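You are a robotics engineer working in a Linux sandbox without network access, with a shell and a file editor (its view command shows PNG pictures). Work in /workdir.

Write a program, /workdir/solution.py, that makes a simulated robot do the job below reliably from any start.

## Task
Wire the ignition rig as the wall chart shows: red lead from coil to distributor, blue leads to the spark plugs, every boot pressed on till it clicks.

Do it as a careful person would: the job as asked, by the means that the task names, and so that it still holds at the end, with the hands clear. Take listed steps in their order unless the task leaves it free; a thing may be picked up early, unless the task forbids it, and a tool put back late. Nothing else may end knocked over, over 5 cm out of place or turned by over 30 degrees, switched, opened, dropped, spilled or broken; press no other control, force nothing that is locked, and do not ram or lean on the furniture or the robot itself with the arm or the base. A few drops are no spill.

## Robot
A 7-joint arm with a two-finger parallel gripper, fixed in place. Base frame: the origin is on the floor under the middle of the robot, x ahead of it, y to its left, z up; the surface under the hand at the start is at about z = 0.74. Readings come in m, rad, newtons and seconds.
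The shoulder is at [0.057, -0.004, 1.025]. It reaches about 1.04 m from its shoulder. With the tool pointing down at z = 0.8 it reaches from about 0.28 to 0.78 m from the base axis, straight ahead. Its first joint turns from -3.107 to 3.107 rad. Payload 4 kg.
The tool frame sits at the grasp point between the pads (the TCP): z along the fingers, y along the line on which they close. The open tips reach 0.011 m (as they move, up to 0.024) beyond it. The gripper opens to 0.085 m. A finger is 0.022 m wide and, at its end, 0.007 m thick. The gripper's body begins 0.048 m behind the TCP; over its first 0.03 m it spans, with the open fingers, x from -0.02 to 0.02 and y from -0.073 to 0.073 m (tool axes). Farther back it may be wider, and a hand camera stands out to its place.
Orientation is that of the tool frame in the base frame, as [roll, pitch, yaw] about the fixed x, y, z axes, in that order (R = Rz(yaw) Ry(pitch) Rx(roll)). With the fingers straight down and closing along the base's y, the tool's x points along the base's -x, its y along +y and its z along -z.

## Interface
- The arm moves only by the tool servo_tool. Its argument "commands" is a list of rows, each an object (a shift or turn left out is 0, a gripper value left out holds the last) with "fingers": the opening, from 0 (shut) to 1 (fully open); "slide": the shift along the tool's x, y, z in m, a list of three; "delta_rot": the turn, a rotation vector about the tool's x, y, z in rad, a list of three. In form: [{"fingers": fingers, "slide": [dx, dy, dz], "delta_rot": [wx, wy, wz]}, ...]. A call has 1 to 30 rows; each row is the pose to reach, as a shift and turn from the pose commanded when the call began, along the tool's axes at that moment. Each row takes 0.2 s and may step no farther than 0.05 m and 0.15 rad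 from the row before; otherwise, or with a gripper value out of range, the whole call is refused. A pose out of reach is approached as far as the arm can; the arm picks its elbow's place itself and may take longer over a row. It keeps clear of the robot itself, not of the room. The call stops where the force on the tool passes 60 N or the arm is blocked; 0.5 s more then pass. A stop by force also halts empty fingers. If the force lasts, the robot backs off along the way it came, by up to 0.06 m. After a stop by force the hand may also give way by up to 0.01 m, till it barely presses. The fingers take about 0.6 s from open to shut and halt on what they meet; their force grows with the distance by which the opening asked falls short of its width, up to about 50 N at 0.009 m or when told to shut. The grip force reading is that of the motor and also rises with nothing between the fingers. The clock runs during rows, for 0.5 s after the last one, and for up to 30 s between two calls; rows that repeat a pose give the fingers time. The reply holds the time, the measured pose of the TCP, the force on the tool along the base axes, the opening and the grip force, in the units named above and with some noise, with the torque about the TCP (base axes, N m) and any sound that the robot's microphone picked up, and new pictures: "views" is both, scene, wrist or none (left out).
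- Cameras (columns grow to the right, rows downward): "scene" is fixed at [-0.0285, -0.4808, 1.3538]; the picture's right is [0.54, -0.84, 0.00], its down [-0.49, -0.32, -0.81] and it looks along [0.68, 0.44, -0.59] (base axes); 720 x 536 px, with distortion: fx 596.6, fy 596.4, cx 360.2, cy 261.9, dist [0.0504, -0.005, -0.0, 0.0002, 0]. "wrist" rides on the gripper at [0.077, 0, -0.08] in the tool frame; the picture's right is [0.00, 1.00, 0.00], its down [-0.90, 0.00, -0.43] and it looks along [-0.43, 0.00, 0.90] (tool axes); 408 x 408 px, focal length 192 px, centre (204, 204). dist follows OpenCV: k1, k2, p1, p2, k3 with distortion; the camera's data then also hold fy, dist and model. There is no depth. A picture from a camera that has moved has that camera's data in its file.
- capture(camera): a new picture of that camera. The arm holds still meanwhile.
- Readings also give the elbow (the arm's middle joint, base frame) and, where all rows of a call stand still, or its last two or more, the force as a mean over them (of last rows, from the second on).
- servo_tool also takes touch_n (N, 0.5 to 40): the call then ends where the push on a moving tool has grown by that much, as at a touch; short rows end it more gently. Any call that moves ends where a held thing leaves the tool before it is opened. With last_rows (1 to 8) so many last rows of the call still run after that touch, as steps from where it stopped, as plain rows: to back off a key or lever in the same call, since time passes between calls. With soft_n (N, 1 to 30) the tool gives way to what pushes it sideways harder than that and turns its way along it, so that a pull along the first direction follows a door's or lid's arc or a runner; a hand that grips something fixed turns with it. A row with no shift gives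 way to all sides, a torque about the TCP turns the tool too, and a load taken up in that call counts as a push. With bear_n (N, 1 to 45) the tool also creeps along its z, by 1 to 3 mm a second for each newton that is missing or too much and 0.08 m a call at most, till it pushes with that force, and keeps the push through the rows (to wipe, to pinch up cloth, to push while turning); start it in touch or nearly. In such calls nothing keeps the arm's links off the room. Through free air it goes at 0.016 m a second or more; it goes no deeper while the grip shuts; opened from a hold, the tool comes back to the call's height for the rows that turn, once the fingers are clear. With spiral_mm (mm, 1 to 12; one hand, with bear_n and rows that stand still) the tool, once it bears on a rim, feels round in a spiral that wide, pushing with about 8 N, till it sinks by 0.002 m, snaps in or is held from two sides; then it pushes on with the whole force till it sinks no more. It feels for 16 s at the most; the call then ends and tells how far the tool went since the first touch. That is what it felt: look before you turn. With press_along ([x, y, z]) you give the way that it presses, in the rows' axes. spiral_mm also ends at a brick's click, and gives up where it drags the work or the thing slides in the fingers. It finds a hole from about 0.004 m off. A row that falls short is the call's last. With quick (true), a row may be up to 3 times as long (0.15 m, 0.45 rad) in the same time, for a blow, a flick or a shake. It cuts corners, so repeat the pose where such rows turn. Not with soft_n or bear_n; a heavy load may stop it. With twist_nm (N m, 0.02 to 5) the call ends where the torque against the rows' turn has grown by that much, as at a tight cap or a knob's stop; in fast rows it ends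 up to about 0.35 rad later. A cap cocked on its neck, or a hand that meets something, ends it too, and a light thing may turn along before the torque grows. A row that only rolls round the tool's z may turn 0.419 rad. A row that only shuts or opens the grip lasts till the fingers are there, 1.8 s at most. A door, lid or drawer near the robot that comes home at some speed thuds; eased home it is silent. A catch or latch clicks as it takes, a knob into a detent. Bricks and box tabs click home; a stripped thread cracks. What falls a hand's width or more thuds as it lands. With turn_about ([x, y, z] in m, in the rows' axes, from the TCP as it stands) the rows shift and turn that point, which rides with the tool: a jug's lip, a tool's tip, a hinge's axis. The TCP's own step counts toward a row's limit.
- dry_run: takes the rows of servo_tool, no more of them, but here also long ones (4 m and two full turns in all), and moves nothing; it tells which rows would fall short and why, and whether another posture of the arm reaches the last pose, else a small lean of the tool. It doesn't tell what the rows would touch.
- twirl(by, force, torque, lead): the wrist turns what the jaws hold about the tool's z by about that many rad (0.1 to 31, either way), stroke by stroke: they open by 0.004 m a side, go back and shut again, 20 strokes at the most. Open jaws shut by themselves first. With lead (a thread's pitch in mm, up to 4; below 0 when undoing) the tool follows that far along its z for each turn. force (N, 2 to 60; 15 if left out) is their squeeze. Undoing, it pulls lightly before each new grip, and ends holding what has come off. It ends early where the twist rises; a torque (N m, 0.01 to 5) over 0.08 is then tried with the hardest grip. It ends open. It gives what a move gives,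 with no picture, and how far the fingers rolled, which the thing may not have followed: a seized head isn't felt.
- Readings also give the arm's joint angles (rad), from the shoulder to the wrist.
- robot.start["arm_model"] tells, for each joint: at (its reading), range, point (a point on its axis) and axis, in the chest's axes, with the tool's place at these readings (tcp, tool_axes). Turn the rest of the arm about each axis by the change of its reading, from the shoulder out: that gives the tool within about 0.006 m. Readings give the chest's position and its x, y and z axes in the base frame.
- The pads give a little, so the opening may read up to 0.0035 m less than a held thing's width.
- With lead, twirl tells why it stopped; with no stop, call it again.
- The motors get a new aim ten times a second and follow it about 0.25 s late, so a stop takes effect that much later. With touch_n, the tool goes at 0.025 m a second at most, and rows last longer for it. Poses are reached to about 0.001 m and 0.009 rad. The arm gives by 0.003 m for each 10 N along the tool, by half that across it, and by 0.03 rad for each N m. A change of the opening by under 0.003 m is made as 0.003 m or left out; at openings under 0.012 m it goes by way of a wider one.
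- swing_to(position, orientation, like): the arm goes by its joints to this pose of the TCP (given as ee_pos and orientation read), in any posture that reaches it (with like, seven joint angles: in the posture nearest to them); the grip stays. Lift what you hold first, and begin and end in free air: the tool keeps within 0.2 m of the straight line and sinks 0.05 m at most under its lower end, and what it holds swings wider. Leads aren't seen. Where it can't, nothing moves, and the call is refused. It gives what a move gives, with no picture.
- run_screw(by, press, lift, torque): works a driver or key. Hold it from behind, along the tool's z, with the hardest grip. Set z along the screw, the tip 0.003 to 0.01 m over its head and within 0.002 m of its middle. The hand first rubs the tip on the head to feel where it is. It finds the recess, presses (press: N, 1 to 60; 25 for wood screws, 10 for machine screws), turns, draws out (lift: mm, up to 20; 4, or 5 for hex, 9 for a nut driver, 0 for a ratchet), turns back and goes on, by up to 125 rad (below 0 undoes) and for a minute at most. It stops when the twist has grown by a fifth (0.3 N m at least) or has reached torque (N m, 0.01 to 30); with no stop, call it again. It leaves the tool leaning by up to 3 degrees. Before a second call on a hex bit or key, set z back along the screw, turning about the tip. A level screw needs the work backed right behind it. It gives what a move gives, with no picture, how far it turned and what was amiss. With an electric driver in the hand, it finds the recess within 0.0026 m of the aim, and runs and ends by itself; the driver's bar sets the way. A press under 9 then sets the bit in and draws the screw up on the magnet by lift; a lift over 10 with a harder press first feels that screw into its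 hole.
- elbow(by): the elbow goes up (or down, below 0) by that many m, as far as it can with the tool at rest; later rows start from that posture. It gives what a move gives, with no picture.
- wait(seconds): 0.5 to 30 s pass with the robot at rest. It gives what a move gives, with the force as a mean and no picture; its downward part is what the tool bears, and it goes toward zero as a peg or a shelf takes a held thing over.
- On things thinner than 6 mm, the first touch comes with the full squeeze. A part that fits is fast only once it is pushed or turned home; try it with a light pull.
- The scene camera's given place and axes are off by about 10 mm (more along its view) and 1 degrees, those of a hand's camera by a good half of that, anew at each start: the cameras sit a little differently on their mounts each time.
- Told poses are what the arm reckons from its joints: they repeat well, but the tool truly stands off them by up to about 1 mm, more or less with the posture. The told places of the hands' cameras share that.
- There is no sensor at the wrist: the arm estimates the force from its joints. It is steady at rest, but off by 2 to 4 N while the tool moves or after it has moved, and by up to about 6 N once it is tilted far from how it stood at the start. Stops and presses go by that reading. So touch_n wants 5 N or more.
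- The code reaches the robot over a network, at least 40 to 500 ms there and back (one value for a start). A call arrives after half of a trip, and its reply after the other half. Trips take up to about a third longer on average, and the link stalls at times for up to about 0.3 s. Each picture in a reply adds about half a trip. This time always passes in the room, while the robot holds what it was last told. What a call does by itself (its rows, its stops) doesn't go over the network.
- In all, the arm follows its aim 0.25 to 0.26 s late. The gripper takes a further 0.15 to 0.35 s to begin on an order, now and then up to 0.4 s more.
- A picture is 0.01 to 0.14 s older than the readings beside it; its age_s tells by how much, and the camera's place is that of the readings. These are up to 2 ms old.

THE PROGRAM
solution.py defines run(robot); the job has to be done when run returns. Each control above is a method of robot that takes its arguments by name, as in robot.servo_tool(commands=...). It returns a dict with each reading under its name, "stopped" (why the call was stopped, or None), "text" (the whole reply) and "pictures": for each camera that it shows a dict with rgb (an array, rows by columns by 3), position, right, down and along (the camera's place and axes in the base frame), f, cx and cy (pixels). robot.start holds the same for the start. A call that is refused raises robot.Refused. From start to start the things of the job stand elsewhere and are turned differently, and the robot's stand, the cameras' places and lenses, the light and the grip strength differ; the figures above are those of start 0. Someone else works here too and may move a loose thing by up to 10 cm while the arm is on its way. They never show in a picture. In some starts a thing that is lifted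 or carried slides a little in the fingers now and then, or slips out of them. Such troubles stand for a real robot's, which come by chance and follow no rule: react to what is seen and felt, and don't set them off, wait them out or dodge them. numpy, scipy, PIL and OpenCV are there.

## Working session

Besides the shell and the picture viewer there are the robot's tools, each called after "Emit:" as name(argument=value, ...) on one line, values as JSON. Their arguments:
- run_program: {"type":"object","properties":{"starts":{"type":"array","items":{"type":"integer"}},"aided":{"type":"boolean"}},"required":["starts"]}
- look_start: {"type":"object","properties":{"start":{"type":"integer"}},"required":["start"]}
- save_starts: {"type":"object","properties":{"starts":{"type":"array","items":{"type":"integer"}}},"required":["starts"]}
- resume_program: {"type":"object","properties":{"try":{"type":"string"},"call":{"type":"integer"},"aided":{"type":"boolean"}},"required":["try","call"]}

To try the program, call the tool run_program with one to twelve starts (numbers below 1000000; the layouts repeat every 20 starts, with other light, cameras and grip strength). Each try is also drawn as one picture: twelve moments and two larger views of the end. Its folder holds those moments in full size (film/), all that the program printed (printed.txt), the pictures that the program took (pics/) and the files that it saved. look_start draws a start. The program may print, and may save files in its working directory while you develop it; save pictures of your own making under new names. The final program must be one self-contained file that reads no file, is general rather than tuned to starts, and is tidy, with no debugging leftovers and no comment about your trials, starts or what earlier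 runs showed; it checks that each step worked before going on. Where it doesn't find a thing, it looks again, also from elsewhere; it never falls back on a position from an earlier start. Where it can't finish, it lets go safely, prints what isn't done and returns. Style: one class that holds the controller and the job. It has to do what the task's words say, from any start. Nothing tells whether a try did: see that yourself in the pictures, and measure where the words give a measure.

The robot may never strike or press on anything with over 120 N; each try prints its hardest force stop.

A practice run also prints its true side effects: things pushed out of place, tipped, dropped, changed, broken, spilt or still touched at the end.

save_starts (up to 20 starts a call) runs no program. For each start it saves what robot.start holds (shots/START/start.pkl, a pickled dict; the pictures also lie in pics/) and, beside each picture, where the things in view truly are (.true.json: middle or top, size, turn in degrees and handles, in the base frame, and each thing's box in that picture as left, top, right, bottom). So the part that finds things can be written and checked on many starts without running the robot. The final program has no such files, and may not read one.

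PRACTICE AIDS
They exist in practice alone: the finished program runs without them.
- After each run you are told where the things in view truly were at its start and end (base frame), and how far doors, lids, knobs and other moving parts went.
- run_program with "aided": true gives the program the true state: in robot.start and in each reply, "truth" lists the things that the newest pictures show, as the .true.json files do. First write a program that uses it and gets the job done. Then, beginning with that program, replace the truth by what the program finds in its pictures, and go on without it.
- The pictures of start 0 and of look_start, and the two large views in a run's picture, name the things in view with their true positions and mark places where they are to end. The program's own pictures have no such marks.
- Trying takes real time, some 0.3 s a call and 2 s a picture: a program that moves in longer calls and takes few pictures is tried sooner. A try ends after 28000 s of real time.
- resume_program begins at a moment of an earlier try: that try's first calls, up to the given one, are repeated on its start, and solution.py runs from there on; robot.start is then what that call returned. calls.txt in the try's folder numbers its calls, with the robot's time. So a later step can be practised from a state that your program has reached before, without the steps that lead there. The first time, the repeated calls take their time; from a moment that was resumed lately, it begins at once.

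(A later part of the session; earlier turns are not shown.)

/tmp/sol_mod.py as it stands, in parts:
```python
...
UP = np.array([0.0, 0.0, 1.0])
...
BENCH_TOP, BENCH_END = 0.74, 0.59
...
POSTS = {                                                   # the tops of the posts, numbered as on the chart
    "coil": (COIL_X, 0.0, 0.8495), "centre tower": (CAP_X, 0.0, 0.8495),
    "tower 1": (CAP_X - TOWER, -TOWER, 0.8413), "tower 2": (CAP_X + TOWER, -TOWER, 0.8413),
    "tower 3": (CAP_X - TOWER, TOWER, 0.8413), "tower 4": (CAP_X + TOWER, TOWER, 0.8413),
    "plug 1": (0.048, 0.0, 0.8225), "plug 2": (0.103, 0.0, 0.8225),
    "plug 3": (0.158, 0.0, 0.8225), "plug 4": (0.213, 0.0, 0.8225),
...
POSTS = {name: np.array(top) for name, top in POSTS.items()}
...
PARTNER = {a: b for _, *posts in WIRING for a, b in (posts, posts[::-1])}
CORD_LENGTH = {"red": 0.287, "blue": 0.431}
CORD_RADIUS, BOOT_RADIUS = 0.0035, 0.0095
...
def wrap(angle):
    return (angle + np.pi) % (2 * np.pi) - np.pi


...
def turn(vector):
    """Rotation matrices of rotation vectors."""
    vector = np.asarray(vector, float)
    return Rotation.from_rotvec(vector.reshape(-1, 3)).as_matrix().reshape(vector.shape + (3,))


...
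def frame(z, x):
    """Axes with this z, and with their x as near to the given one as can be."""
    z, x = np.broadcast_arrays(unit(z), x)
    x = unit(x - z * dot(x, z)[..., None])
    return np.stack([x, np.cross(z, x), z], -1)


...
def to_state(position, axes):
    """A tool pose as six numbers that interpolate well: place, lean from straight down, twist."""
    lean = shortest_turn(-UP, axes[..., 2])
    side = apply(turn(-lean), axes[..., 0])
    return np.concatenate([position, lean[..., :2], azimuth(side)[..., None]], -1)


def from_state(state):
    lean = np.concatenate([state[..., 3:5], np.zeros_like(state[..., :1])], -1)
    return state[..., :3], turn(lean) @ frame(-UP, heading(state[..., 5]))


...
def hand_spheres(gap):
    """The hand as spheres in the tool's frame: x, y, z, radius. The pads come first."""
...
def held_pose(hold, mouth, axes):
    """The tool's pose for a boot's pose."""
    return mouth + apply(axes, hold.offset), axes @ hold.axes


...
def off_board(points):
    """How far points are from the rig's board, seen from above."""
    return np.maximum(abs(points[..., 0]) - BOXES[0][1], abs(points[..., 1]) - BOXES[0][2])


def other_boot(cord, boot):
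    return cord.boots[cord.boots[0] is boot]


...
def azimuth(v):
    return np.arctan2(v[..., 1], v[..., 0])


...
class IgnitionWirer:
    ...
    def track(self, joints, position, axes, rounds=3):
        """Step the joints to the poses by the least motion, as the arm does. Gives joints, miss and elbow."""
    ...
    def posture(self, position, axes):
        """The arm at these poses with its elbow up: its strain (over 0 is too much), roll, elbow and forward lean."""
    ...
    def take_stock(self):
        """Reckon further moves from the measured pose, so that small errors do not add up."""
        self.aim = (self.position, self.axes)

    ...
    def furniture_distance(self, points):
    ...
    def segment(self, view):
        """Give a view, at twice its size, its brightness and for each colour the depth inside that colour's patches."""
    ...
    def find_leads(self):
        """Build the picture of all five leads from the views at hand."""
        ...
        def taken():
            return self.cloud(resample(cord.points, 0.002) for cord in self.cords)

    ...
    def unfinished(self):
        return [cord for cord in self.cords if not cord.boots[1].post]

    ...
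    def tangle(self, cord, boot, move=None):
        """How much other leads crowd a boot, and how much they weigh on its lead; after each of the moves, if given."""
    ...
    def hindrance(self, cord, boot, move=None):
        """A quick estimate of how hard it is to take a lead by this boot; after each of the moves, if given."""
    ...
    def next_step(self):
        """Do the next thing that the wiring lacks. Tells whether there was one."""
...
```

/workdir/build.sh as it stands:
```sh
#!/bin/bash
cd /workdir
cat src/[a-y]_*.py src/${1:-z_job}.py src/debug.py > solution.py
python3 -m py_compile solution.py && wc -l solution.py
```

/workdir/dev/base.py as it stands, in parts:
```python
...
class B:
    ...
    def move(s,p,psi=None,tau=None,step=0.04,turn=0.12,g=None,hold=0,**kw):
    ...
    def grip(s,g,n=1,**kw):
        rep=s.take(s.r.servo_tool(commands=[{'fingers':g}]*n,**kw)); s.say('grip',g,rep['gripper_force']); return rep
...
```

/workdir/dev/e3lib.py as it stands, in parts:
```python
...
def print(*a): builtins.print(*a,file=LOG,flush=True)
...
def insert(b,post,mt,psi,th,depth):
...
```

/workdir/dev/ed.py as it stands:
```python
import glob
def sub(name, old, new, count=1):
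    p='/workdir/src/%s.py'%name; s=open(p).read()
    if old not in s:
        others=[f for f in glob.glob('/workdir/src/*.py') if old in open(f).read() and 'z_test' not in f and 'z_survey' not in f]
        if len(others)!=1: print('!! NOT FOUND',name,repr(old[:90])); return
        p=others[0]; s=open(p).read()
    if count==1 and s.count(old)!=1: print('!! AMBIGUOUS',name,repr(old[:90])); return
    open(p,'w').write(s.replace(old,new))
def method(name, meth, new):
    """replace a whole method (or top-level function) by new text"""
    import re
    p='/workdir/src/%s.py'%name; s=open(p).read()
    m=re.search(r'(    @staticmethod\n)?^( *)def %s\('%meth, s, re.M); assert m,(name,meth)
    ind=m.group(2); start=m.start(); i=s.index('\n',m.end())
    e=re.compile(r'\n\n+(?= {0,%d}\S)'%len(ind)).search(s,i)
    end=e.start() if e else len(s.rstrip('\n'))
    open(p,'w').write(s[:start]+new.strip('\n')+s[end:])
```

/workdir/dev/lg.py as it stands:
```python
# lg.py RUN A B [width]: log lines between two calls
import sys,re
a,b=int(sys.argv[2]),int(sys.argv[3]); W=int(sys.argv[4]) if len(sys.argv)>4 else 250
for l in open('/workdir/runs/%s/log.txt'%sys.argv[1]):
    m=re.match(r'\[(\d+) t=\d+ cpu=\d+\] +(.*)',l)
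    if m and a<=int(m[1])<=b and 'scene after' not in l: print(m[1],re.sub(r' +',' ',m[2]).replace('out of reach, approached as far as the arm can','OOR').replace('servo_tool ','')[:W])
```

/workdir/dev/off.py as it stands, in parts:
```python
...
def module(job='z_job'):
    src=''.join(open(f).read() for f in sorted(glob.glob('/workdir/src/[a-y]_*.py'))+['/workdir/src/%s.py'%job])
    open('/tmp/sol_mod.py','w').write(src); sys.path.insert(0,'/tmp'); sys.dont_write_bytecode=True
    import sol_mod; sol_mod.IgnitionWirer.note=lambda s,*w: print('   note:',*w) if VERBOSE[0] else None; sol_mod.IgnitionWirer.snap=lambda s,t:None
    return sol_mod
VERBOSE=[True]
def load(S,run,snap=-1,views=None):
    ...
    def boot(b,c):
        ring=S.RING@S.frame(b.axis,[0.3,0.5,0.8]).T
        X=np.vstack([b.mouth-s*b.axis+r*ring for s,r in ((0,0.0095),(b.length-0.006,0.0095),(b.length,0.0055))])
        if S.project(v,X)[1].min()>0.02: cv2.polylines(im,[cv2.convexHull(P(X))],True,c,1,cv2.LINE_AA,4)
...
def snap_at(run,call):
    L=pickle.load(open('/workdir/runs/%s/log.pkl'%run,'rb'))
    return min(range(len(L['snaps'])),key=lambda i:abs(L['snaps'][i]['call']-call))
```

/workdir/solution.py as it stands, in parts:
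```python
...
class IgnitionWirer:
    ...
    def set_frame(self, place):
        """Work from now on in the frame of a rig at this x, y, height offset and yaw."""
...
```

View /tmp/m.png

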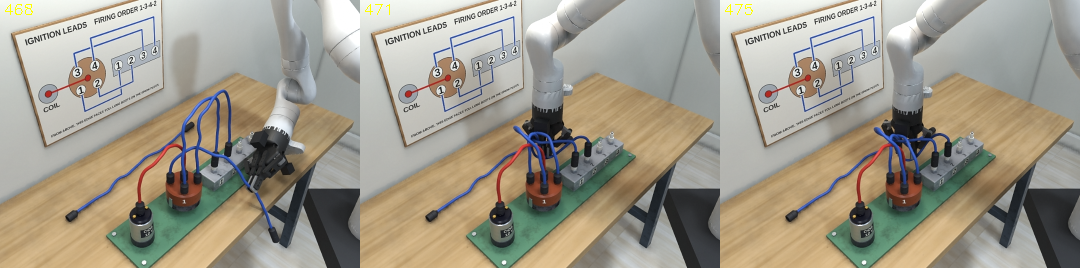

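```bash
cd /workdir && python3 dev/lg.py 018_start55 236 250 170 | grep -v 'scene after\|leads'; echo; python3 dev/lg.py 018_start42 552 572 200 | grep 'felt\|pressed\|closed\|at boot\|refit'; python3 dev/lg.py 018_start42 300 312 200 | grep -v 'scene after\|leads'; echo;  python3 dev/lg.py 018_start49 352 360 250 | grep -v 'scene after\|leads'; python3 dev/lg.py 018_start53 73 81 250 | grep -v 'scene after\|leads'
```

```text
236 at boot [ 0. 0.2 -0.4] [1.2 0.9 0.1] [-1.1 1.1 -0.4 1.2 -0.2 0.7 1.4]
237 closed 0.0175 48.4 [1.2 0.9 0.2]
238 route 2.13 0.25 0.6 [-1.1 1.1 -0.4 1.2 -0.2 0.7 1.4] [0.5 0.8 0.8 2.2 0.9 0.6 0.7] top 0.93
245 felt tower 2 [0.3 1.8 1.3] [0.0002, 0.0028, -0.0081] [ 8.2 -0.5 0.2] it sank and bears again, or is h
247 TROUBLE a move was refused: row 1 steps farther than a row can; nothing moved

554 felt tower 4 [ 0.2 2.4 11.1] [0.0005, -0.0016, -0.004] [ 0.4 -0.6 0.3] it sank and bears again, or is h
562 pressed tower 4 False [-1.1 4.5 8.1] [ 3.1 0.1 49.9] 0.0175
567 felt tower 4 [ 0.2 -0.7 2.5] [-0.0006, 0.0, -0.0052] [ 0. -0.2 0.6] it sank and bears again, or is h
569 pressed tower 4 True [ 0.8 -0.7 -1.6] [ 1.5 -1.2 10.2] 0.0175
301 refit 0.41 there 0.51 moved 1.9 turned 2.1 doubt 0.26
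301 plan plug 2 [0.0827 0.1562 0.7414] [ 0.1503 0.0603 -0.9868] risk 0.66 grip 0.38 slant 42.0 side 1.0 depth 0.011 gap 0.036 e0 22.0 e1 [-10.] spin [-32.] swing -46.0
301 route 1.55 0.0 1.0 [-0.5 0.8 0.2 1.4 -0.2 1. 1.2] [-0.7 1. 0.5 1.2 -0.9 1.5 -0.6] top 0.88
304 refit 0.34 there 0.55 moved 0.7 turned 2.1 doubt 0.19
306 at boot [-0.1 0.8 0.1] [-0.3 1.1 -1.1] [-0.6 1. 0.5 1.3 -0.9 1.4 -0.6]
307 closed 0.0186 53.7 [ 0.1 1. -0. ]
308 route 1.14 0.0 1.0 [-0.6 1. 0.5 1.3 -0.9 1.4 -0.6] [-0.8 0.6 0.6 2.2 -1.1 1.2 -0.4] top 0.85
311 TROUBLE the lead is not between the fingers

352 pressed tower 3 True [ 0.3 0.5 -1. ] [ 3.7 2.9 11.6] 0.0175
357 route 1.81 0.71 0.0 [-0.2 1.2 0.4 0.5 -0.8 1.8 -0.9] [-0.2 0.5 0.5 1.1 -0.5 1.7 -1.3] top 1.09
358 ! {'OOR': 'row 9 (row 9: joint 4, 6 at its end (1 is at the shoulder); short by 0.012 m and 0.017 rad)'} [0.4, 1.6, 1.1]
360 route 1.45 0.0 1.0 [-0.3 1.1 0.8 0.3 -1.1 1.9 -1.4] [-0. 0.6 1. 1.2 -0.8 1.8 -1.1] top 1.09
73 pressed coil True [-0.4 0.4 0.7] [ 2.8 -4.8 12.8] 0.0177
78 route 1.61 0.83 0.0 [0.7 1.2 0.4 0.9 0.6 1.5 1.1] [0.5 0.8 0.4 0.9 0.2 1.5 1.8] top 1.04
79 ! {'OOR': 'row 3 (row 3: the arm is stretched; short by 0.011 m and 0.035 rad)'} [-0.1, 1.0, -0.5]
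80 route 1.64 1.05 0.0 [0.7 1.2 0.4 0.9 0.6 1.5 1.1] [0.4 0.7 0.2 0.9 0.4 1.5 1.7] top 1.1
```

```bash
cd /workdir && cp -r src src_018 && python3 - <<'EOF'
import sys; sys.path.insert(0,'dev')
from ed import sub
sub('a_head','''PADS = 18                                                   # so many of the hand's spheres make up the pads
''','''PADS, HAND = 18, 43                                         # so many spheres make up the pads, and the whole hand
''')
sub('b_motion','''        """For each pose, and each sphere and the forearm: the gap to what is fixed, and to what gives way."""
''','''        """For each pose, and each sphere and the forearm: the gap to what is fixed, and to what gives way.

        Spheres beyond the hand's own are its load, which alone may go below the bench's top, in front of the bench.
        """
''')
sub('b_motion','''        hard = np.minimum(self.furniture_distance(centres), seated(centres) - BOOT_RADIUS)
''','''        hard, load = np.minimum(self.furniture_distance(centres), seated(centres) - BOOT_RADIUS), slice(HAND, len(spheres))
        hard[..., load] = np.maximum(hard[..., load], self.front - centres[..., load, 1])
''')
sub('d_leads','''        for view in views or self.views:
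            self.segment(view)
''','''        low = points[..., 2] < BENCH_TOP - 0.01
        for view in views or self.views:
            self.segment(view)
''')
sub('d_leads','''            share = np.where(inside > 0, trust, against)
''','''            share = np.where(inside > 0, trust, against)
            rays = view.position - points[low]
            share[low] *= points[low][:, 1] + rays[:, 1] / rays[:, 2] * (BENCH_TOP - points[low][:, 2]) < self.front
''')
sub('d_leads','''        """How well the views agree that a body of this colour and radius is centred on each point: 1 at best."""
''','''        """How well the views agree that a body of this colour and radius is centred on each point: 1 at best.

        A view says nothing of points that the bench hides from it.
        """
''')
sub('d_leads','''            scores -= 250 * np.clip(0.005 - taken(points), 0, None)
''','''            scores -= 250 * np.clip(0.005 - taken(points), 0, None) + (points[:, 2] < BENCH_TOP - 0.01) * (1 + ways[:, 2])
''')
sub('f_room','''            if point[2] < BENCH_TOP + CORD_RADIUS + 0.003:
''','''            piece = line[index - 3:index + 4]
            if point[2] < BENCH_TOP + CORD_RADIUS + 0.003:
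                if point[1] < self.front:
                    return []
''')
sub('f_room','''                    spot = Record(mouth=point, axis=turn(side * skew * frame(axis, UP)[:, 0]) @ (way * axis), length=0.0,
                                  piece=line[index - 3:index + 4], way=way)
''','''                    skewed = turn(side * skew * frame(axis, UP)[:, 0]) @ (way * axis)
                    spot = Record(mouth=point, axis=skewed, length=0.0, piece=piece, way=way)
''')
sub('f_room','''                    options += [(cost[best] + (0.5 + 4 * overhang if overhang else 0.0), move.lines[best], cord, boot, overhang)
                                for overhang in np.r_[0.0, boot.length + np.array([0.015, 0.04, 0.07, 0.1, 0.14])]]
''','''                    pinches = [0.015, 0.04, 0.07, 0.1, 0.14] + [0.17, 0.2] * bool(boot.mouth[2] < BENCH_TOP - 0.02)
                    extras = {0.0: 2 * max(0.25 - boot.quality, 0.0)}
                    extras.update({overhang: 0.5 + 4 * overhang for overhang in boot.length + np.array(pinches)})
                    options += [(cost[best] + extra, move.lines[best], cord, boot, overhang) for overhang, extra in extras.items()]
''')
sub('f_room','''            places, obstacles = lines[:, 0] - overhang * ways, self.obstacles(cord=cord)
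''','''            rise = 0.8 * max(overhang - 0.15, 0.0) if other_boot(cord, boot).post else 0.0
            places, obstacles = lines[:, 0] - overhang * ways + rise * UP, self.obstacles(cord=cord)
''')
sub('z_job','''        best = min(plans, key=lambda grip: grip.risk + grip.weight + 2 * max(0.0, 0.6 - grip.end.quality))
''','''        best = min(plans, key=drawback)
''')
sub('z_job','''        def made_room(best):
''','''        def drawback(grip):
            """A lead that is dragged a long way to a front tower may slide off the bench with its other end."""
            drag = np.linalg.norm(other_boot(grip.cord, grip.end).mouth - POSTS[post]) - CORD_LENGTH[grip.cord.colour]
            return grip.risk + grip.weight + 2 * max(0.0, 0.6 - grip.end.quality) + 8 * max(drag - 0.04, 0) * (POSTS[post][1] < 0)

        def made_room(best):
''')
sub('e_handle','''            for push in np.arange(0.006, 0.04, 0.003) if entered else ():
''','''            entered = entered and self.follow(to_state(*held_pose(grip, mouth, axes)), speed=0.015)
            for push in np.arange(0.006, 0.04, 0.003) if entered else ():
''')
EOF
./build.sh; cat > dev/t_hang.py <<'EOF'
# hanging leads: find them anew, plan the move and its carry route
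import sys,re; sys.path.insert(0,'/workdir/dev')
from off import *
S=module(); print(len(S.hand_spheres(0.02)))
class Done(Exception): pass
cases=[('018_start41',c) for c in (344,384,423,480,522,559,605,744)]+[('014_start2',521),('017_start44',386),('018_start42',461)]
for run,call in cases[int(sys.argv[1]):int(sys.argv[2])]:
    w,L,_=load(S,run,snap_at(run,call)); w.seated=list(w.seated); w.tried=[]; w.detours=0; VERBOSE[0]=False; t=time.time()
    w.find_leads(); c=[c for c in w.unfinished() if c.boots[0].post][0]
    print(run,call,round(c.score,2),c.boots[1].mouth.round(2),round(c.boots[1].quality,2),end=' ')
    def take(grip):
        b=grip.boot; P,A=S.held_pose(grip,b.mouth,S.frame(b.axis,grip.side))
        print('| over %.3f risk %.1f gap %.3f'%(grip.overhang,grip.risk,grip.gap),grip.cord is c,b.mouth.round(3),'tool',A[:,2].round(1),end=' ')
        w.joints=np.r_[S.azimuth(w.rig_axes@(P-w.shoulder)),0.6,0,1.8,0,0.8,w.posture(P,A).roll]
        w.joints=w.track(w.joints[None],P[None],A[None],30)[0][0]; w.position,w.axes=P,A; w.take_stock(); VERBOSE[0]=True; w.g=grip
    def follow(r,**k):
        g=w.g; P,A=S.from_state(r); ax=A@g.axes.T; m=P-ax@g.offset; tip=m+g.way*g.overhang*ax[:,:,2]
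        print('    grip',m[::max(1,len(m)//5)].round(2).tolist(),m[-1].round(2)); print('    tip ',tip[::max(1,len(m)//5)].round(2).tolist()); raise Done
    w.take=take; w.follow=follow; w.inspect=lambda b:None
    try: w.next_step()
    except Done: pass
    except S.Trouble as e: print('TROUBLE',e)
EOF
python3 dev/t_hang.py 0 11 2>&1 | cut -c1-260
```

```text
1615 solution.py
43
018_start41 344 0.5 [ 0.08 -0.18  0.57] -0.11 | over 0.000 risk 0.6 gap 0.036 False [0.48  0.063 0.749] tool [ 0.5 -0.1 -0.9]    note:    route 1.11 0.0 1.0 [-1.4  0.8  0.4  1.8  0.4  0.6 -2.1] [-1.5  0.9  0.2  1.4  0.5  0.9 -1.7] top 0.82
    grip [[0.48, 0.06, 0.75], [0.48, 0.09, 0.81], [0.47, 0.13, 0.81], [0.47, 0.18, 0.81], [0.47, 0.22, 0.81], [0.47, 0.24, 0.82]] [0.47 0.24 0.82]
    tip  [[0.48, 0.06, 0.75], [0.48, 0.09, 0.81], [0.47, 0.13, 0.81], [0.47, 0.18, 0.81], [0.47, 0.22, 0.81], [0.47, 0.24, 0.82]]
018_start41 384 0.5 [ 0.09 -0.18  0.55] -0.06 | over 0.000 risk 0.6 gap 0.036 False [0.479 0.063 0.749] tool [ 0.5 -0.1 -0.9]    note:    route 1.12 0.0 1.0 [-1.4  0.8  0.4  1.8  0.4  0.6 -2.1] [-1.5  0.9  0.2  1.4  0.5  0.9 -1.7] top 0.82
    grip [[0.48, 0.06, 0.75], [0.48, 0.09, 0.81], [0.47, 0.13, 0.81], [0.47, 0.16, 0.81], [0.47, 0.2, 0.81], [0.47, 0.23, 0.81]] [0.47 0.24 0.82]
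    tip  [[0.48, 0.06, 0.75], [0.48, 0.09, 0.81], [0.47, 0.13, 0.81], [0.47, 0.16, 0.81], [0.47, 0.2, 0.81], [0.47, 0.23, 0.81]]
018_start41 423 0.6 [ 0.08 -0.18  0.55] -0.15 | over 0.000 risk 0.6 gap 0.036 False [0.479 0.062 0.749] tool [ 0.5 -0.1 -0.9]    note:    route 1.12 0.0 1.0 [-1.4  0.8  0.4  1.8  0.4  0.6 -2.1] [-1.5  0.9  0.2  1.4  0.5  0.9 -1.7] top 0.82
    grip [[0.48, 0.06, 0.75], [0.48, 0.09, 0.81], [0.48, 0.11, 0.81], [0.47, 0.15, 0.81], [0.47, 0.19, 0.81], [0.47, 0.23, 0.81]] [0.47 0.24 0.82]
    tip  [[0.48, 0.06, 0.75], [0.48, 0.09, 0.81], [0.48, 0.11, 0.81], [0.47, 0.15, 0.81], [0.47, 0.19, 0.81], [0.47, 0.23, 0.81]]
018_start41 480 0.43 [ 0.1  -0.16  0.56] -0.16 | over 0.246 risk 0.6 gap 0.024 True [ 0.06  -0.136  0.795] tool [-0.7 -0.4 -0.6]    note:    route 1.84 3.97 0.0 [-1.8  0.9 -0.3  2.2 -0.7  0.8 -0.7] [-0.7  0.6 -0.2  1.6  0.6  1.3 -2.4] top 0.97
    grip [[0.06, -0.14, 0.8], [0.04, -0.1, 0.92], [0.02, -0.07, 0.96], [0.03, -0.07, 0.95], [0.04, -0.07, 0.94], [0.0, 0.0, 0.89]] [0.   0.   0.89]
    tip  [[0.12, -0.19, 0.56], [0.12, -0.23, 0.72], [0.15, -0.21, 0.8], [0.24, -0.07, 0.81], [0.26, 0.04, 0.94], [0.23, 0.11, 0.89]]
018_start41 522 0.5 [ 0.08 -0.18  0.57] -0.29 | over 0.246 risk 0.5 gap 0.024 True [ 0.057 -0.134  0.804] tool [-0.6 -0.5 -0.6]    note:    route 1.76 5.61 0.0 [-1.7  0.8 -0.3  2.1 -0.7  0.9 -0.9] [-0.7  0.6 -0.2  1.6  0.6  1.3 -2.4] top 0.97
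    grip [[0.06, -0.13, 0.8], [0.06, -0.13, 0.91], [0.05, -0.12, 0.94], [0.02, -0.12, 0.96], [0.0, -0.11, 0.96], [0.0, 0.0, 0.89]] [0.   0.   0.89]
    tip  [[0.14, -0.2, 0.58], [0.2, -0.23, 0.74], [0.25, -0.19, 0.82], [0.26, -0.09, 0.89], [0.23, -0.01, 0.99], [0.23, 0.11, 0.89]]
018_start41 559 0.53 [ 0.09 -0.18  0.57] -0.02 | over 0.246 risk 1.2 gap 0.046 True [ 0.057 -0.134  0.802] tool [-0.6 -0.3 -0.8]    note:    route 1.28 3.07 0.0 [-1.8  0.7 -0.4  2.3 -0.7  0.6 -0.5] [-1.   0.5 -0.1  1.7  0.   0.9 -1.8] top 0.89
    grip [[0.06, -0.13, 0.8], [0.05, -0.13, 0.86], [0.05, -0.12, 0.87], [0.05, -0.11, 0.87], [0.03, -0.07, 0.88], [0.01, -0.02, 0.89]] [0.   0.   0.89]
    tip  [[0.22, -0.04, 0.65], [0.25, -0.03, 0.74], [0.26, -0.02, 0.8], [0.27, -0.01, 0.85], [0.25, 0.03, 0.87], [0.24, 0.08, 0.89]]
018_start41 605 0.56 [ 0.09 -0.18  0.56] -0.31 | over 0.246 risk 0.6 gap 0.024 True [ 0.06  -0.137  0.793] tool [-0.7 -0.4 -0.6]    note:    route 1.99 4.03 0.0 [-1.9  0.9 -0.4  2.2 -0.8  0.7 -0.7] [-0.8  0.7 -0.2  1.6  0.6  1.3 -2.4] top 0.94
    grip [[0.06, -0.14, 0.79], [0.07, -0.11, 0.9], [0.07, -0.09, 0.93], [0.06, -0.1, 0.94], [0.05, -0.11, 0.94], [0.02, -0.04, 0.91]] [0.   0.   0.89]
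    tip  [[0.12, -0.2, 0.56], [0.14, -0.26, 0.72], [0.19, -0.26, 0.79], [0.28, -0.13, 0.83], [0.28, -0.05, 0.97], [0.24, 0.06, 0.94]]
018_start41 744 0.56 [ 0.09 -0.18  0.56] -0.26 | over 0.246 risk 0.6 gap 0.024 True [ 0.061 -0.138  0.792] tool [-0.7 -0.4 -0.6]    note:    route 1.73 3.57 0.0 [-1.9  0.9 -0.4  2.2 -0.8  0.7 -0.8] [-0.7  0.7 -0.2  1.6  0.6  1.3 -2.4] top 0.93
    grip [[0.06, -0.14, 0.79], [0.07, -0.13, 0.9], [0.06, -0.12, 0.92], [0.06, -0.11, 0.93], [0.05, -0.09, 0.93], [0.0, 0.0, 0.89]] [0.   0.   0.89]
    tip  [[0.13, -0.2, 0.56], [0.18, -0.23, 0.7], [0.24, -0.18, 0.76], [0.28, -0.08, 0.83], [0.28, -0.0, 0.93], [0.23, 0.11, 0.89]]
014_start2 521 0.6 [ 0.07 -0.18  0.64] 0.08 | over 0.216 risk 0.0 gap 0.024 True [ 0.031 -0.102  0.829] tool [-1.  -0.  -0.3]    note:    route 1.88 7.13 0.0 [-1.6  1.1 -0.3  2.3 -0.9  0.9 -0.6] [-0.5  0.5 -0.3  1.7  0.2  0.9 -1.9] top 0.99
    grip [[0.03, -0.1, 0.83], [0.04, -0.06, 0.95], [0.03, -0.01, 0.97], [0.01, 0.04, 0.98], [-0.01, 0.09, 0.99], [-0.02, 0.04, 0.87]] [-0.02  0.04  0.87]
    tip  [[0.09, -0.22, 0.65], [0.15, -0.17, 0.8], [0.2, -0.07, 0.85], [0.21, 0.05, 0.91], [0.2, 0.15, 0.99], [0.19, 0.11, 0.87]]
017_start44 386 0.58 [-0.02 -0.17  0.64] 0.08 | over 0.146 risk 1.0 gap 0.046 True [-0.03  -0.145  0.78 ] tool [ 0.5  0.4 -0.8]    note:    route 2.35 20.42 0.0 [-0.1  0.9  0.2  1.7  0.4  1.1  0.5] [-0.9  0.7  0.2  1.6 -0.2  0.9 -1.3] top 0.99
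    grip [[-0.03, -0.14, 0.78], [-0.0, -0.15, 0.91], [0.01, -0.13, 0.95], [0.03, -0.1, 0.98], [0.03, -0.01, 0.91], [0.03, 0.1, 0.82]] [0.03 0.1  0.82]
    tip  [[-0.12, -0.21, 0.69], [-0.11, -0.12, 0.82], [-0.02, -0.05, 0.83], [0.06, 0.01, 0.9], [0.12, 0.09, 0.87], [0.15, 0.18, 0.82]]
018_start42 461 0.6 [ 0.08 -0.19  0.64] 0.01 | over 0.186 risk 0.1 gap 0.024 True [ 0.051 -0.119  0.802] tool [-0.9 -0.2 -0.3]    note:    route 1.91 6.07 0.0 [-1.4  1.1 -0.2  2.1 -0.7  1.  -0.8] [-0.5  0.6 -0.2  1.7  0.2  0.9 -1.7] top 1.01
    grip [[0.05, -0.12, 0.8], [0.08, -0.08, 0.92], [0.07, -0.01, 0.96], [0.06, 0.07, 0.99], [0.03, 0.1, 0.96], [-0.01, 0.07, 0.86]] [-0.02  0.06  0.84]
    tip  [[0.13, -0.22, 0.67], [0.21, -0.16, 0.82], [0.23, -0.04, 0.87], [0.23, 0.09, 0.93], [0.2, 0.16, 0.93], [0.15, 0.16, 0.85]]
```

```bash
cd /workdir && python3 - <<'EOF'
import sys; sys.path.insert(0,'dev')
from ed import sub
sub('f_room','''            rise = 0.8 * max(overhang - 0.15, 0.0) if other_boot(cord, boot).post else 0.0
            places, obstacles = lines[:, 0] - overhang * ways + rise * UP, self.obstacles(cord=cord)
''','''            droop = max(overhang - 0.13, 0.0) if other_boot(cord, boot).post else 0.0
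            places, obstacles = lines[:, 0] - (overhang - 0.7 * droop) * ways + 1.1 * droop * UP, self.obstacles(cord=cord)
''')
sub('f_room','''                + 15 * np.clip(0.14 - far[..., 1], 0, None) * (not cord.boots[0].post))
''','''                + 15 * np.clip(0.14 - far[..., 1], 0, None) * (not cord.boots[0].post) + 12 * hangs(tangle.line[..., 0, :]))
''')
sub('f_room','''[0.17, 0.2] * bool(boot.mouth[2] < BENCH_TOP - 0.02)''','''[0.17, 0.2] * bool(hangs(boot.mouth))''')
sub('d_leads','''        low = points[..., 2] < BENCH_TOP - 0.01
''','''        low = hangs(points)
''')
sub('d_leads','''(points[:, 2] < BENCH_TOP - 0.01) * (1 + ways[:, 2])''','''hangs(points) * (1 + ways[:, 2])''')
sub('a_head','''def other_boot(cord, boot):''','''def hangs(points):
    """Whether points are lower than anything that lies on the bench."""
    return points[..., 2] < BENCH_TOP - 0.015


def other_boot(cord, boot):''')
sub('f_room','''            cost = 2 + 100 * (span - 0.6) ** 2 + 4 * np.linalg.norm(places - POSTS[PARTNER[anchor]], axis=1)
''','''            cost = 2 + 100 * (span - 0.6) ** 2 + 4 * np.linalg.norm(places - POSTS[PARTNER[anchor]], axis=1)
            cost += 15 * np.clip(self.front + 0.12 - places[:, 1], 0, None) + 4 * self.sweeps_plug(anchor, line[0], places)
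''')
sub('f_room','''(off_board(places) > 0.025) & on_bench''','''(off_board(places) > (0.02 if anchor else 0.025)) & on_bench''')
sub('f_room','''    def moves(self, cord, boot):''','''    def sweeps_plug(self, anchor, mouth, places):
        """Whether a lead, swung about its post from this mouth to each place, would run into the cord of a wired plug."""
        before, swept = azimuth(mouth - POSTS[anchor]), np.zeros(len(places), bool)
        swings = wrap(azimuth(places - POSTS[anchor]) - before)
        for post in self.seated:
            if "plug" in post:
                angle = wrap(azimuth(POSTS[post] - POSTS[anchor]) - before)
                swept |= np.sign(angle) * swings > abs(angle) - 0.1
        return swept

    def moves(self, cord, boot):''')
EOF
./build.sh; python3 dev/t_hang.py 0 11 2>&1 | cut -c1-260 | sed 's/note: *//; s/\[[^]]*\] \[[^]]*\] top/top/' | awk '/^0/{print} /grip \[/{print "   ",$0}' | cut -c1-200
```

```text
1631 solution.py
018_start41 344 0.49 [ 0.08 -0.18  0.57] -0.11 | over 0.246 risk 0.3 gap 0.024 True [ 0.056 -0.134  0.806] tool [ 0.3  0.8 -0.5]    route 2.48 18.24 0.0 top 1.07
        grip [[0.06, -0.13, 0.81], [-0.04, -0.18, 0.9], [-0.09, -0.14, 0.96], [-0.12, -0.07, 1.01], [-0.15, -0.0, 1.06], [-0.16, 0.03, 0.94]] [-0.16  0.03  0.94]
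018_start41 384 0.5 [ 0.09 -0.18  0.55] -0.06 | over 0.246 risk 0.9 gap 0.030 True [ 0.062 -0.137  0.789] tool [-0.8 -0.3 -0.6]    route 2.13 15.12 0.0 top 0.99
        grip [[0.06, -0.14, 0.79], [0.01, -0.12, 0.97], [0.02, -0.08, 0.98], [0.02, -0.04, 0.98], [-0.04, 0.01, 0.97]] [-0.17  0.06  0.94]
018_start41 423 0.6 [ 0.08 -0.18  0.56] -0.0 | over 0.246 risk 1.0 gap 0.030 True [ 0.057 -0.136  0.798] tool [-0.8 -0.3 -0.5]    route 2.08 21.71 0.0 top 0.98
        grip [[0.06, -0.14, 0.8], [0.08, -0.11, 0.95], [0.07, -0.08, 0.96], [0.07, -0.04, 0.98], [-0.03, 0.01, 0.96], [-0.17, 0.06, 0.94]] [-0.17  0.06  0.94]
018_start41 480 0.41 [ 0.08 -0.18  0.56] -0.07 | over 0.246 risk 1.0 gap 0.030 True [ 0.06  -0.136  0.795] tool [-0.8 -0.3 -0.5]    route 2.44 21.04 0.0 top 1.0
        grip [[0.06, -0.14, 0.79], [0.09, -0.12, 0.88], [0.05, -0.11, 0.92], [0.01, -0.1, 0.96], [-0.03, -0.08, 1.0], [-0.14, 0.03, 0.96]] [-0.17  0.06  0.94]
018_start41 522 0.49 [ 0.08 -0.18  0.57] -0.24 | over 0.246 risk 0.3 gap 0.024 True [ 0.057 -0.135  0.803] tool [ 0.3  0.8 -0.5]    route 2.3 7.29 0.0 top 1.0
        grip [[0.06, -0.13, 0.8], [-0.01, -0.13, 0.93], [-0.06, -0.11, 0.97], [-0.09, -0.08, 0.99], [-0.13, -0.05, 1.0], [-0.16, 0.03, 0.94]] [-0.16  0.03  0.94]
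018_start41 559 0.52 [ 0.08 -0.18  0.57] 0.02 | over 0.246 risk 0.3 gap 0.024 True [ 0.057 -0.134  0.803] tool [ 0.3  0.8 -0.5]    route 2.28 11.08 0.0 top 1.01
        grip [[0.06, -0.13, 0.8], [-0.02, -0.15, 0.91], [-0.08, -0.13, 0.95], [-0.11, -0.04, 0.98], [-0.14, 0.05, 1.01], [-0.16, 0.03, 0.94]] [-0.16  0.03  0.94]
018_start41 605 0.56 [ 0.09 -0.18  0.56] -0.3 | over 0.246 risk 0.4 gap 0.024 True [ 0.06  -0.136  0.794] tool [ 0.3  0.8 -0.5]    route 2.32 8.34 0.0 top 1.0
        grip [[0.06, -0.14, 0.79], [-0.03, -0.15, 0.92], [-0.11, -0.15, 0.97], [-0.13, -0.11, 0.98], [-0.16, -0.06, 0.99], [-0.16, 0.03, 0.94]] [-0.16  0.03  0.94]
018_start41 744 0.56 [ 0.09 -0.18  0.56] -0.26 | over 0.246 risk 0.3 gap 0.024 True [ 0.061 -0.138  0.792] tool [-0.8 -0.4 -0.5]    route 2.19 26.45 0.0 top 1.06
        grip [[0.06, -0.14, 0.79], [0.04, -0.11, 0.96], [0.01, -0.07, 1.01], [-0.01, -0.04, 1.03], [-0.03, -0.0, 1.06], [-0.15, 0.02, 0.94]] [-0.15  0.02  0.94]
014_start2 521 0.59 [ 0.07 -0.18  0.64] 0.09 | over 0.186 risk 0.0 gap 0.024 True [ 0.039 -0.122  0.808] tool [ 0.7  0.7 -0.3]    route 2.74 0.42 0.3 top 1.01
        grip [[0.04, -0.12, 0.81], [-0.07, -0.16, 0.93], [-0.14, -0.12, 0.96], [-0.19, -0.06, 0.99], [-0.24, 0.01, 1.01], [-0.22, 0.09, 0.88]] [-0.22  0.09  0.88]
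017_start44 386 0.58 [-0.02 -0.17  0.64] 0.08 | over 0.146 risk 0.3 gap 0.024 True [-0.03  -0.145  0.78 ] tool [ 0.2  0.7 -0.6]    route 2.29 0.54 0.6 top 1.03
        grip [[-0.03, -0.14, 0.78], [-0.15, -0.11, 0.94], [-0.23, -0.04, 1.02], [-0.2, 0.05, 0.99], [-0.2, 0.08, 0.91], [-0.2, 0.12, 0.83]] [-0.2   0.12  0.83]
018_start42 461 0.59 [ 0.08 -0.19  0.64] 0.01 | over 0.186 risk 0.2 gap 0.024 True [ 0.051 -0.12   0.801] tool [-0.9 -0.2 -0.3]    route 2.62 24.44 0.0 top 1.04
        grip [[0.05, -0.12, 0.8], [0.0, -0.09, 1.0], [-0.03, -0.07, 1.01], [-0.07, -0.04, 1.03], [-0.12, 0.01, 0.99], [-0.22, 0.09, 0.88]] [-0.22  0.09  0.88]
```

```bash
cd /workdir && python3 - <<'EOF'
import sys; sys.path.insert(0,'dev')
from ed import sub, method
method('f_room','sweeps_plug','''
    def swing_cost(self, anchor, mouth, places):
        """The risk of swinging a lead about its post from this mouth to each place, past the cords of the seated boots."""
        before = azimuth(mouth - POSTS[anchor])
        swings = wrap(azimuth(places - POSTS[anchor]) - before)
        angles = wrap(np.array([azimuth(POSTS[post] - POSTS[anchor]) for post in self.seated if post != anchor]) - before)
        passed = (np.sign(angles) * swings[:, None] > abs(angles) - 0.05).sum(1)
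        return 0.5 * abs(swings) + 3 * np.sqrt(passed)
''')
sub('f_room','''4 * self.sweeps_plug(anchor, line[0], places)''','''self.swing_cost(anchor, line[0], places)''')
EOF
./build.sh; cat > /tmp/t5.py <<'EOF'
import sys,re; sys.path.insert(0,'/workdir/dev')
from off import *
S=module(); run='018_start41'
w,L,_=load(S,run,snap_at(run,423)); w.seated=list(w.seated); w.tried=[]; VERBOSE[0]=False
w.find_leads(); c=[c for c in w.unfinished() if c.boots[0].post][0]
m=w.moves(c,c.boots[1]); h=w.hindrance(c,c.boots[1],m)
for i in np.argsort(m.cost+h)[:12]: print(m.lines[i,0,:2],m.cost[i].round(1),h[i].round(1))
EOF
python3 /tmp/t5.py;  python3 dev/t_hang.py 0 11 2>&1 | cut -c1-260 | sed 's/note: *//; s/\[[^]]*\] \[[^]]*\] top/top/' | awk '/^0/{print} /grip \[/{print "   ",$(NF-2),$(NF-1),$NF}' | cut -c1-200
```

```text
1629 solution.py
[-0.32  -0.038] 5.6 0.0
[-0.36  -0.063] 5.8 0.0
[-0.32  -0.063] 5.9 0.0
[-0.32  -0.088] 6.1 0.0
[-0.36  -0.088] 6.2 0.0
[ 0.28  -0.013] 6.6 0.4
[0.28  0.012] 6.6 0.4
[ 0.28  -0.038] 6.7 0.4
[0.28  0.037] 6.8 0.4
[0.2   0.112] 6.9 0.4
[0.16  0.212] 7.0 0.5
[ 0.28  -0.063] 7.1 0.4
018_start41 344 0.49 [ 0.08 -0.18  0.57] -0.11 | over 0.246 risk 1.2 gap 0.046 True [ 0.056 -0.134  0.806] tool [-0.7 -0.4 -0.6]    route 2.42 0.54 0.3 top 0.96
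    [-0.18 -0.04 0.94]
018_start41 384 0.5 [ 0.09 -0.18  0.55] -0.06 | over 0.246 risk 0.9 gap 0.030 True [ 0.062 -0.137  0.789] tool [-0.8 -0.3 -0.6]    route 2.15 25.3 0.0 top 0.94
    [-0.18 -0.04 0.94]
018_start41 423 0.6 [ 0.08 -0.18  0.56] -0.0 | over 0.246 risk 1.0 gap 0.030 True [ 0.057 -0.136  0.798] tool [-0.8 -0.3 -0.5]    route 2.22 27.94 0.0 top 0.97
    [-0.18 -0.04 0.94]
018_start41 480 0.41 [ 0.08 -0.18  0.56] -0.07 | over 0.246 risk 1.0 gap 0.030 True [ 0.06  -0.136  0.795] tool [-0.8 -0.3 -0.5]    route 2.19 23.77 0.0 top 1.0
    [-0.18 -0.04 0.94]
018_start41 522 0.49 [ 0.08 -0.18  0.57] -0.24 | over 0.246 risk 0.7 gap 0.024 True [ 0.057 -0.135  0.803] tool [ 0.2  0.9 -0.4]    route 1.98 0.6 0.6 top 0.98
    [-0.18 -0.04 0.94]
018_start41 559 0.52 [ 0.08 -0.18  0.57] 0.02 | over 0.246 risk 0.3 gap 0.024 True [ 0.057 -0.134  0.803] tool [ 0.3  0.8 -0.5]    route 2.02 0.01 1.0 top 0.97
    [-0.18 -0.04 0.94]
018_start41 605 0.56 [ 0.09 -0.18  0.56] -0.3 | over 0.246 risk 1.2 gap 0.046 True [ 0.06  -0.136  0.794] tool [-0.7 -0.4 -0.6]    route 2.56 0.4 0.3 top 0.95
    [-0.18 -0.04 0.94]
018_start41 744 0.56 [ 0.09 -0.18  0.56] -0.26 | over 0.246 risk 1.2 gap 0.046 True [ 0.061 -0.138  0.792] tool [-0.7 -0.3 -0.6]    route 2.56 0.06 0.3 top 0.95
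    [-0.18 -0.04 0.94]
014_start2 521 0.59 [ 0.07 -0.18  0.64] 0.09 | over 0.216 risk 0.0 gap 0.024 True [ 0.03  -0.101  0.831] tool [-1.  -0.1 -0.3]    route 1.92 7.09 0.0 top 0.97
    [0.04 0.07 0.91]
017_start44 386 0.58 [-0.02 -0.17  0.64] 0.08 | over 0.216 risk 0.4 gap 0.024 True [-0.037 -0.115  0.845] tool [ 0.   1.  -0.2]    route 2.02 0.04 0.6 top 0.93
    [-0.2 -0.02 0.91]
018_start42 461 0.59 [ 0.08 -0.19  0.64] 0.01 | over 0.186 risk 0.2 gap 0.024 True [ 0.051 -0.12   0.801] tool [-0.9 -0.2 -0.3]    route 1.69 6.17 0.0 top 0.96
    [0.05 0.08 0.88]
```

```bash
cd /workdir && python3 - <<'EOF'
import sys; sys.path.insert(0,'dev')
from ed import sub, method
sub('f_room','''        cost = cost + 0.5 * distance + 3 * (off_board(lines[:, :8 if anchor else None]) < 0.015).any(1)
''','''        over_board = (off_board(lines[:, :8 if anchor else None]) < 0.015).any(1)
        cost = cost + 0.5 * distance + (0.5 if anchor and hangs(line[0]) else 3) * over_board
''')
EOF
./build.sh; python3 dev/t_hang.py 0 11 2>&1 | cut -c1-260 | sed 's/note: *//; s/\[[^]]*\] \[[^]]*\] top/top/' | awk '/^0/{printf "%s", $0} /grip \[/{print "   ",$(NF-2),$(NF-1),$NF}' | cut -c1-200
```

```text
1630 solution.py
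018_start41 344 0.49 [ 0.08 -0.18  0.57] -0.11 | over 0.216 risk 1.0 gap 0.046 True [ 0.064 -0.14   0.78 ] tool [-0.5 -0.4 -0.8]    route 1.37 0.0 1.0 top 0.91    0.11 -0.02 0.91]
018_start41 384 0.5 [ 0.09 -0.18  0.55] -0.06 | over 0.246 risk 0.9 gap 0.030 True [ 0.062 -0.137  0.789] tool [-0.8 -0.3 -0.6]    route 1.47 0.0 1.0 top 0.94    0.1 -0.02 0.94]
018_start41 423 0.6 [ 0.08 -0.18  0.56] -0.0 | over 0.246 risk 1.0 gap 0.030 True [ 0.057 -0.136  0.798] tool [-0.8 -0.3 -0.5]    route 1.45 0.0 1.0 top 0.94    0.1 -0.02 0.94]
018_start41 480 0.41 [ 0.08 -0.18  0.56] -0.07 | over 0.246 risk 1.0 gap 0.030 True [ 0.06  -0.136  0.795] tool [-0.8 -0.3 -0.5]    route 1.46 0.0 1.0 top 0.94    0.1 -0.02 0.94]
018_start41 522 0.49 [ 0.08 -0.18  0.57] -0.24 | over 0.246 risk 1.1 gap 0.046 True [ 0.057 -0.135  0.803] tool [-0.6 -0.3 -0.8]    route 1.44 0.0 1.0 top 0.94    0.1 -0.02 0.94]
018_start41 559 0.52 [ 0.08 -0.18  0.57] 0.02 | over 0.246 risk 1.2 gap 0.046 True [ 0.057 -0.134  0.803] tool [-0.7 -0.4 -0.7]    route 1.52 0.0 1.0 top 0.94    0.1 -0.02 0.94]
018_start41 605 0.56 [ 0.09 -0.18  0.56] -0.3 | over 0.246 risk 1.2 gap 0.046 True [ 0.06  -0.136  0.794] tool [-0.7 -0.4 -0.6]    route 1.54 0.0 1.0 top 0.94    0.1 -0.02 0.94]
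018_start41 744 0.56 [ 0.09 -0.18  0.56] -0.26 | over 0.246 risk 0.3 gap 0.024 True [ 0.061 -0.138  0.792] tool [-0.8 -0.4 -0.5]    route 1.99 0.47 1.0 top 0.98    0.1 -0.02 0.94]
014_start2 521 0.59 [ 0.07 -0.18  0.64] 0.09 | over 0.216 risk 0.0 gap 0.024 True [ 0.03  -0.101  0.831] tool [-1.  -0.1 -0.3]    route 1.92 7.09 0.0 top 0.97    [0.04 0.07 0.91]
017_start44 386 0.58 [-0.02 -0.17  0.64] 0.08 | over 0.216 risk 0.4 gap 0.024 True [-0.037 -0.115  0.845] tool [ 0.   1.  -0.2]    route 2.02 0.04 0.6 top 0.93    [-0.2 -0.02 0.91]
018_start42 461 0.59 [ 0.08 -0.19  0.64] 0.01 | over 0.186 risk 0.2 gap 0.024 True [ 0.051 -0.12   0.801] tool [-0.9 -0.2 -0.3]    route 1.76 6.56 0.0 top 1.01    [0.05 0.08 0.88]
```

```bash
cd /workdir && cat src/z_test.py; python3 dev/lg.py 018_start41 299 308 120;  python3 dev/lg.py 018_start42 421 430 120; python3 dev/lg.py 017_start44 340 352 120 | cut -c1-100; sed -n '302,306p' runs/018_start41/calls.txt | cut -c1-160; ls runs | tail -12
```

```text
    def note(self, *words):
        pass

    def work(self):
        self.front, self.wall = -0.148, 0.334
        self.set_frame(PLACE)
        self.note("joints", self.joints)
        self.shift(0.1 * UP)
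        self.go_to_rest()
        self.note("joints", self.joints)
        self.views = []
        self.look(MARKS, 2, ranges=(0.3, 0.45))
        self.note("joints", self.joints)


PLACE = [0.333014718030935, -0.3010699571302986, 0.000302862034358406, 3.1418955751031956]
299 pressed tower 2 True [-1.2 -2. 0.2] [ 3.8 -3.4 7.9] 0.0182
304 route 1.46 0.01 1.0 [-0.3 0.7 -0.3 2.1 1.3 1.1 0.4] [-0.6 0.4 -0.3 1.3 0.5 1.7 1.2] top 1.09
307 route 1.39 0.02 1.0 [-0.6 0.4 -0.4 1.3 0.6 1.7 1.2] [-1. 0.8 -0.5 0.8 0.4 1.7 1.9] top 1.09
421 pressed tower 3 True [-0.4 -0.6 0.1] [ 1.8 -0.2 8.6] 0.0175
426 route 1.43 0.0 1.0 [-0.5 1. 0.1 1.1 -0.5 1.7 -0.6] [-0.6 0.6 0.3 1.2 -0.4 1.8 -0.8] top 1.06
429 route 1.31 0.0 1.0 [-0.6 0.6 0.3 1.2 -0.4 1.8 -0.8] [-0.8 0.3 0.5 1.7 -0.6 1.5 -1. ] top 1.06
342 pressed tower 3 True [-0.3 -0.5 0.6] [ 1.8 -2. 9.9] 0.0177
347 route 1.83 1.24 0.0 [-1. 1. 0.4 0.9 -0.7 1.7 -0.6] [-0.4 0.5 0. 1.4 0.4 1.5 -1.2] top 1.06
351 route 1.23 0.0 1.0 [-0.5 0.5 -0.2 1.3 0.5 1.6 -1.3] [-0.3 0.8 -0.2 1.2 0.7 1.7 -1.5] top 1.04
302 772.3 s servo_tool
303 774.3 s servo_tool
304 774.6 s capture
305 778.8 s servo_tool
306 780.6 s servo_tool
017_start44
017_start45
017_start47
017_start51
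018_start40
018_start41
018_start42
018_start46
018_start49
018_start53
018_start55
018_start58
```

```bash
cd /workdir && cat > dev/res.py <<'EOF'
# res.py MORE RUN:CALL ...: debug build that can be resumed at these calls; stops after MORE further boots
import sys,pickle,subprocess,numpy as np
subprocess.run('./build.sh',shell=True); T={}
for a in sys.argv[2:]:
    run,call=a.split(':'); call=int(call); L=pickle.load(open('/workdir/runs/%s/log.pkl'%run,'rb'))
    s=[s for s in L['snaps'] if s['call']>=call][0]; b=[s for s in L['snaps'] if s['call']<=call][-1]
    lines=[c.points.round(4).tolist() for c in s['model'][0]]
    T[round(L['calls'][call-1][3]['time_s'])]=dict(place=s['place'].tolist(),mount=s['mount'].tolist(),front=float(s['front']),wall=float(s['wall']),seated=s['seated'],gains=s['more']['gains'].tolist(),lines=lines,ee=list(L['calls'][call-1][3]['ee_pos']))
open('/workdir/solution.py','a').write('''
_T=%r
def _resume(self):
    s=min(_T.values(),key=lambda s:np.linalg.norm(np.array(s['ee'])-self.reply['ee_pos']))
    self.mount=np.array(s['mount']); self.set_frame(s['place']); self.front,self.wall,self.seated=s['front'],s['wall'],list(s['seated'])
    self.gains=np.float32(s['gains']); self.bench_measured=True; self.guesses=[np.array(l) for l in s['lines']]; self._stop=len(self.seated)+%d
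    return True
IgnitionWirer.find_rig=_resume
_next=IgnitionWirer.next_step
IgnitionWirer.next_step=lambda self: len(self.seated)<self._stop and _next(self)
'''%(T,int(sys.argv[1])))
EOF
python3 dev/res.py 1 018_start41:304 018_start42:426 017_start44:360 && python3 -m py_compile solution.py; sed -n '358,362p' runs/017_start44/calls.txt; sed -n '426p' runs/018_start42/calls.txt
```

```text
1630 solution.py
358 794.1 s servo_tool
359 796.0 s elbow
360 796.0 s capture
361 798.7 s servo_tool
362 798.8 s capture
426 1030.2 s captureTraceback (most recent call last):
  File "/workdir/dev/res.py", line 8, in <module>
    T[round(L['calls'][call-1][3]['time_s'])]=dict(place=s['place'].tolist(),mount=s['mount'].tolist(),front=float(s['front']),wall=float(s['wall']),seated=s['seated'],gains=s['more']['gains'].tolist(),lines=lines,ee=list(L['calls'][call-1][3]['ee_pos']))
                                                                                                                                                                                                                              ~~~~~~~~~~~~~~~~~~~~~^^^^^^^^^^
KeyError: 'ee_pos'
```

Emit:
resume_program(try="018_start41", call=304)

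```text
start 41: the program ran to its end; ended at 927 s after 70 calls; force stops 4, the hardest at 83 N; side effects: ig lead0 is still touched; ig lead1 is still touched; picture: runs/019_start41/film.png
truly, at the start (base frame, m): red ignition lead middle [0.373, -0.604, 0.745]; red lead short boot middle [0.526, -0.586, 0.749], turned -85.0 degrees; red lead short boot middle [0.219, -0.622, 0.749], turned -83.0 degrees; blue ignition lead middle [0.402, -0.463, 0.745]; blue lead short boot middle [0.626, -0.461, 0.749], turned -90.0 degrees; blue lead long boot middle [0.169, -0.46, 0.749], turned -90.0 degrees; blue ignition lead middle [0.319, -0.497, 0.745]; blue lead short boot middle [0.543, -0.487, 0.749], turned -88.0 degrees; blue lead long boot middle [0.086, -0.503, 0.749], turned -88.0 degrees; blue ignition lead middle [0.296, -0.582, 0.749]; blue lead short boot middle [0.519, -0.557, 0.749], turned -85.0 degrees; blue lead long boot middle [0.064, -0.583, 0.749], turned -93.0 degrees; blue ignition lead middle [0.393, -0.6, 0.749]; blue lead short boot middle [0.61, -0.655, 0.749], turned 76.0 degrees; blue lead long boot middle [0.163, -0.563, 0.749], turned -98.0 degrees
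truly, at the end (base frame, m): red ignition lead middle [0.426, -0.385, 0.892]; red lead short boot middle [0.533, -0.351, 0.855], turned -101.0 degrees; red lead short boot middle [0.399, -0.351, 0.855], turned 167.0 degrees; blue ignition lead middle [0.323, -0.378, 0.924]; blue lead long boot middle [0.285, -0.35, 0.83], turned -59.0 degrees; blue ignition lead middle [0.319, -0.498, 0.745]; blue lead short boot middle [0.543, -0.487, 0.749], turned -87.0 degrees; blue lead long boot middle [0.086, -0.503, 0.749], turned -88.0 degrees; blue ignition lead middle [0.101, -0.478, 0.749]; blue lead short boot middle [0.321, -0.522, 0.749], turned -101.0 degrees; blue ignition lead middle [0.296, -0.233, 0.789]; blue lead short boot middle [0.377, -0.328, 0.845], turned 151.0 degrees
Not done: the rig was not found, so no lead is wired.
```

```bash
cd /workdir && sed -i "s/ee=list(L\['calls'\]\[call-1\]\[3\]\['ee_pos'\])/ee=list([c[3]['ee_pos'] for c in L['calls'][:call] if 'ee_pos' in c[3]][-1])/" dev/res.py && python3 dev/res.py 1 018_start41:303 018_start42:425 017_start44:358 && python3 -m py_compile solution.py && tail -9 solution.py | cut -c1-150; sed -n '423,426p' runs/018_start42/calls.txt; python3 - <<'EOF'
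import pickle
L=pickle.load(open('/workdir/runs/019_start41/log.pkl','rb')); print(list(L['start']))
EOF
```

```text
1630 solution.py
_T={774: {'place': [0.33224907335717174, -0.35051254814162297, 0.0008949874619855963, 3.142233172961616], 'mount': [-0.005273722955277674, -0.00033818
def _resume(self):
    s=min(_T.values(),key=lambda s:np.linalg.norm(np.array(s['ee'])-self.reply['ee_pos']))
    self.mount=np.array(s['mount']); self.set_frame(s['place']); self.front,self.wall,self.seated=s['front'],s['wall'],list(s['seated'])
    self.gains=np.float32(s['gains']); self.bench_measured=True; self.guesses=[np.array(l) for l in s['lines']]; self._stop=len(self.seated)+1
    return True
IgnitionWirer.find_rig=_resume
_next=IgnitionWirer.next_step
IgnitionWirer.next_step=lambda self: len(self.seated)<self._stop and _next(self)
423 1026.8 s capture
424 1028.2 s servo_tool
425 1030.0 s servo_tool
426 1030.2 s capture
['stopped', 'text', 'time_s', 'ee_pos', 'orientation', 'contact_force', 'moment', 'finger_gap', 'gripper_force', 'joint angles', 'elbow', 'chest position', 'chest axes', 'taken', 'pictures', 'arm_model']
```

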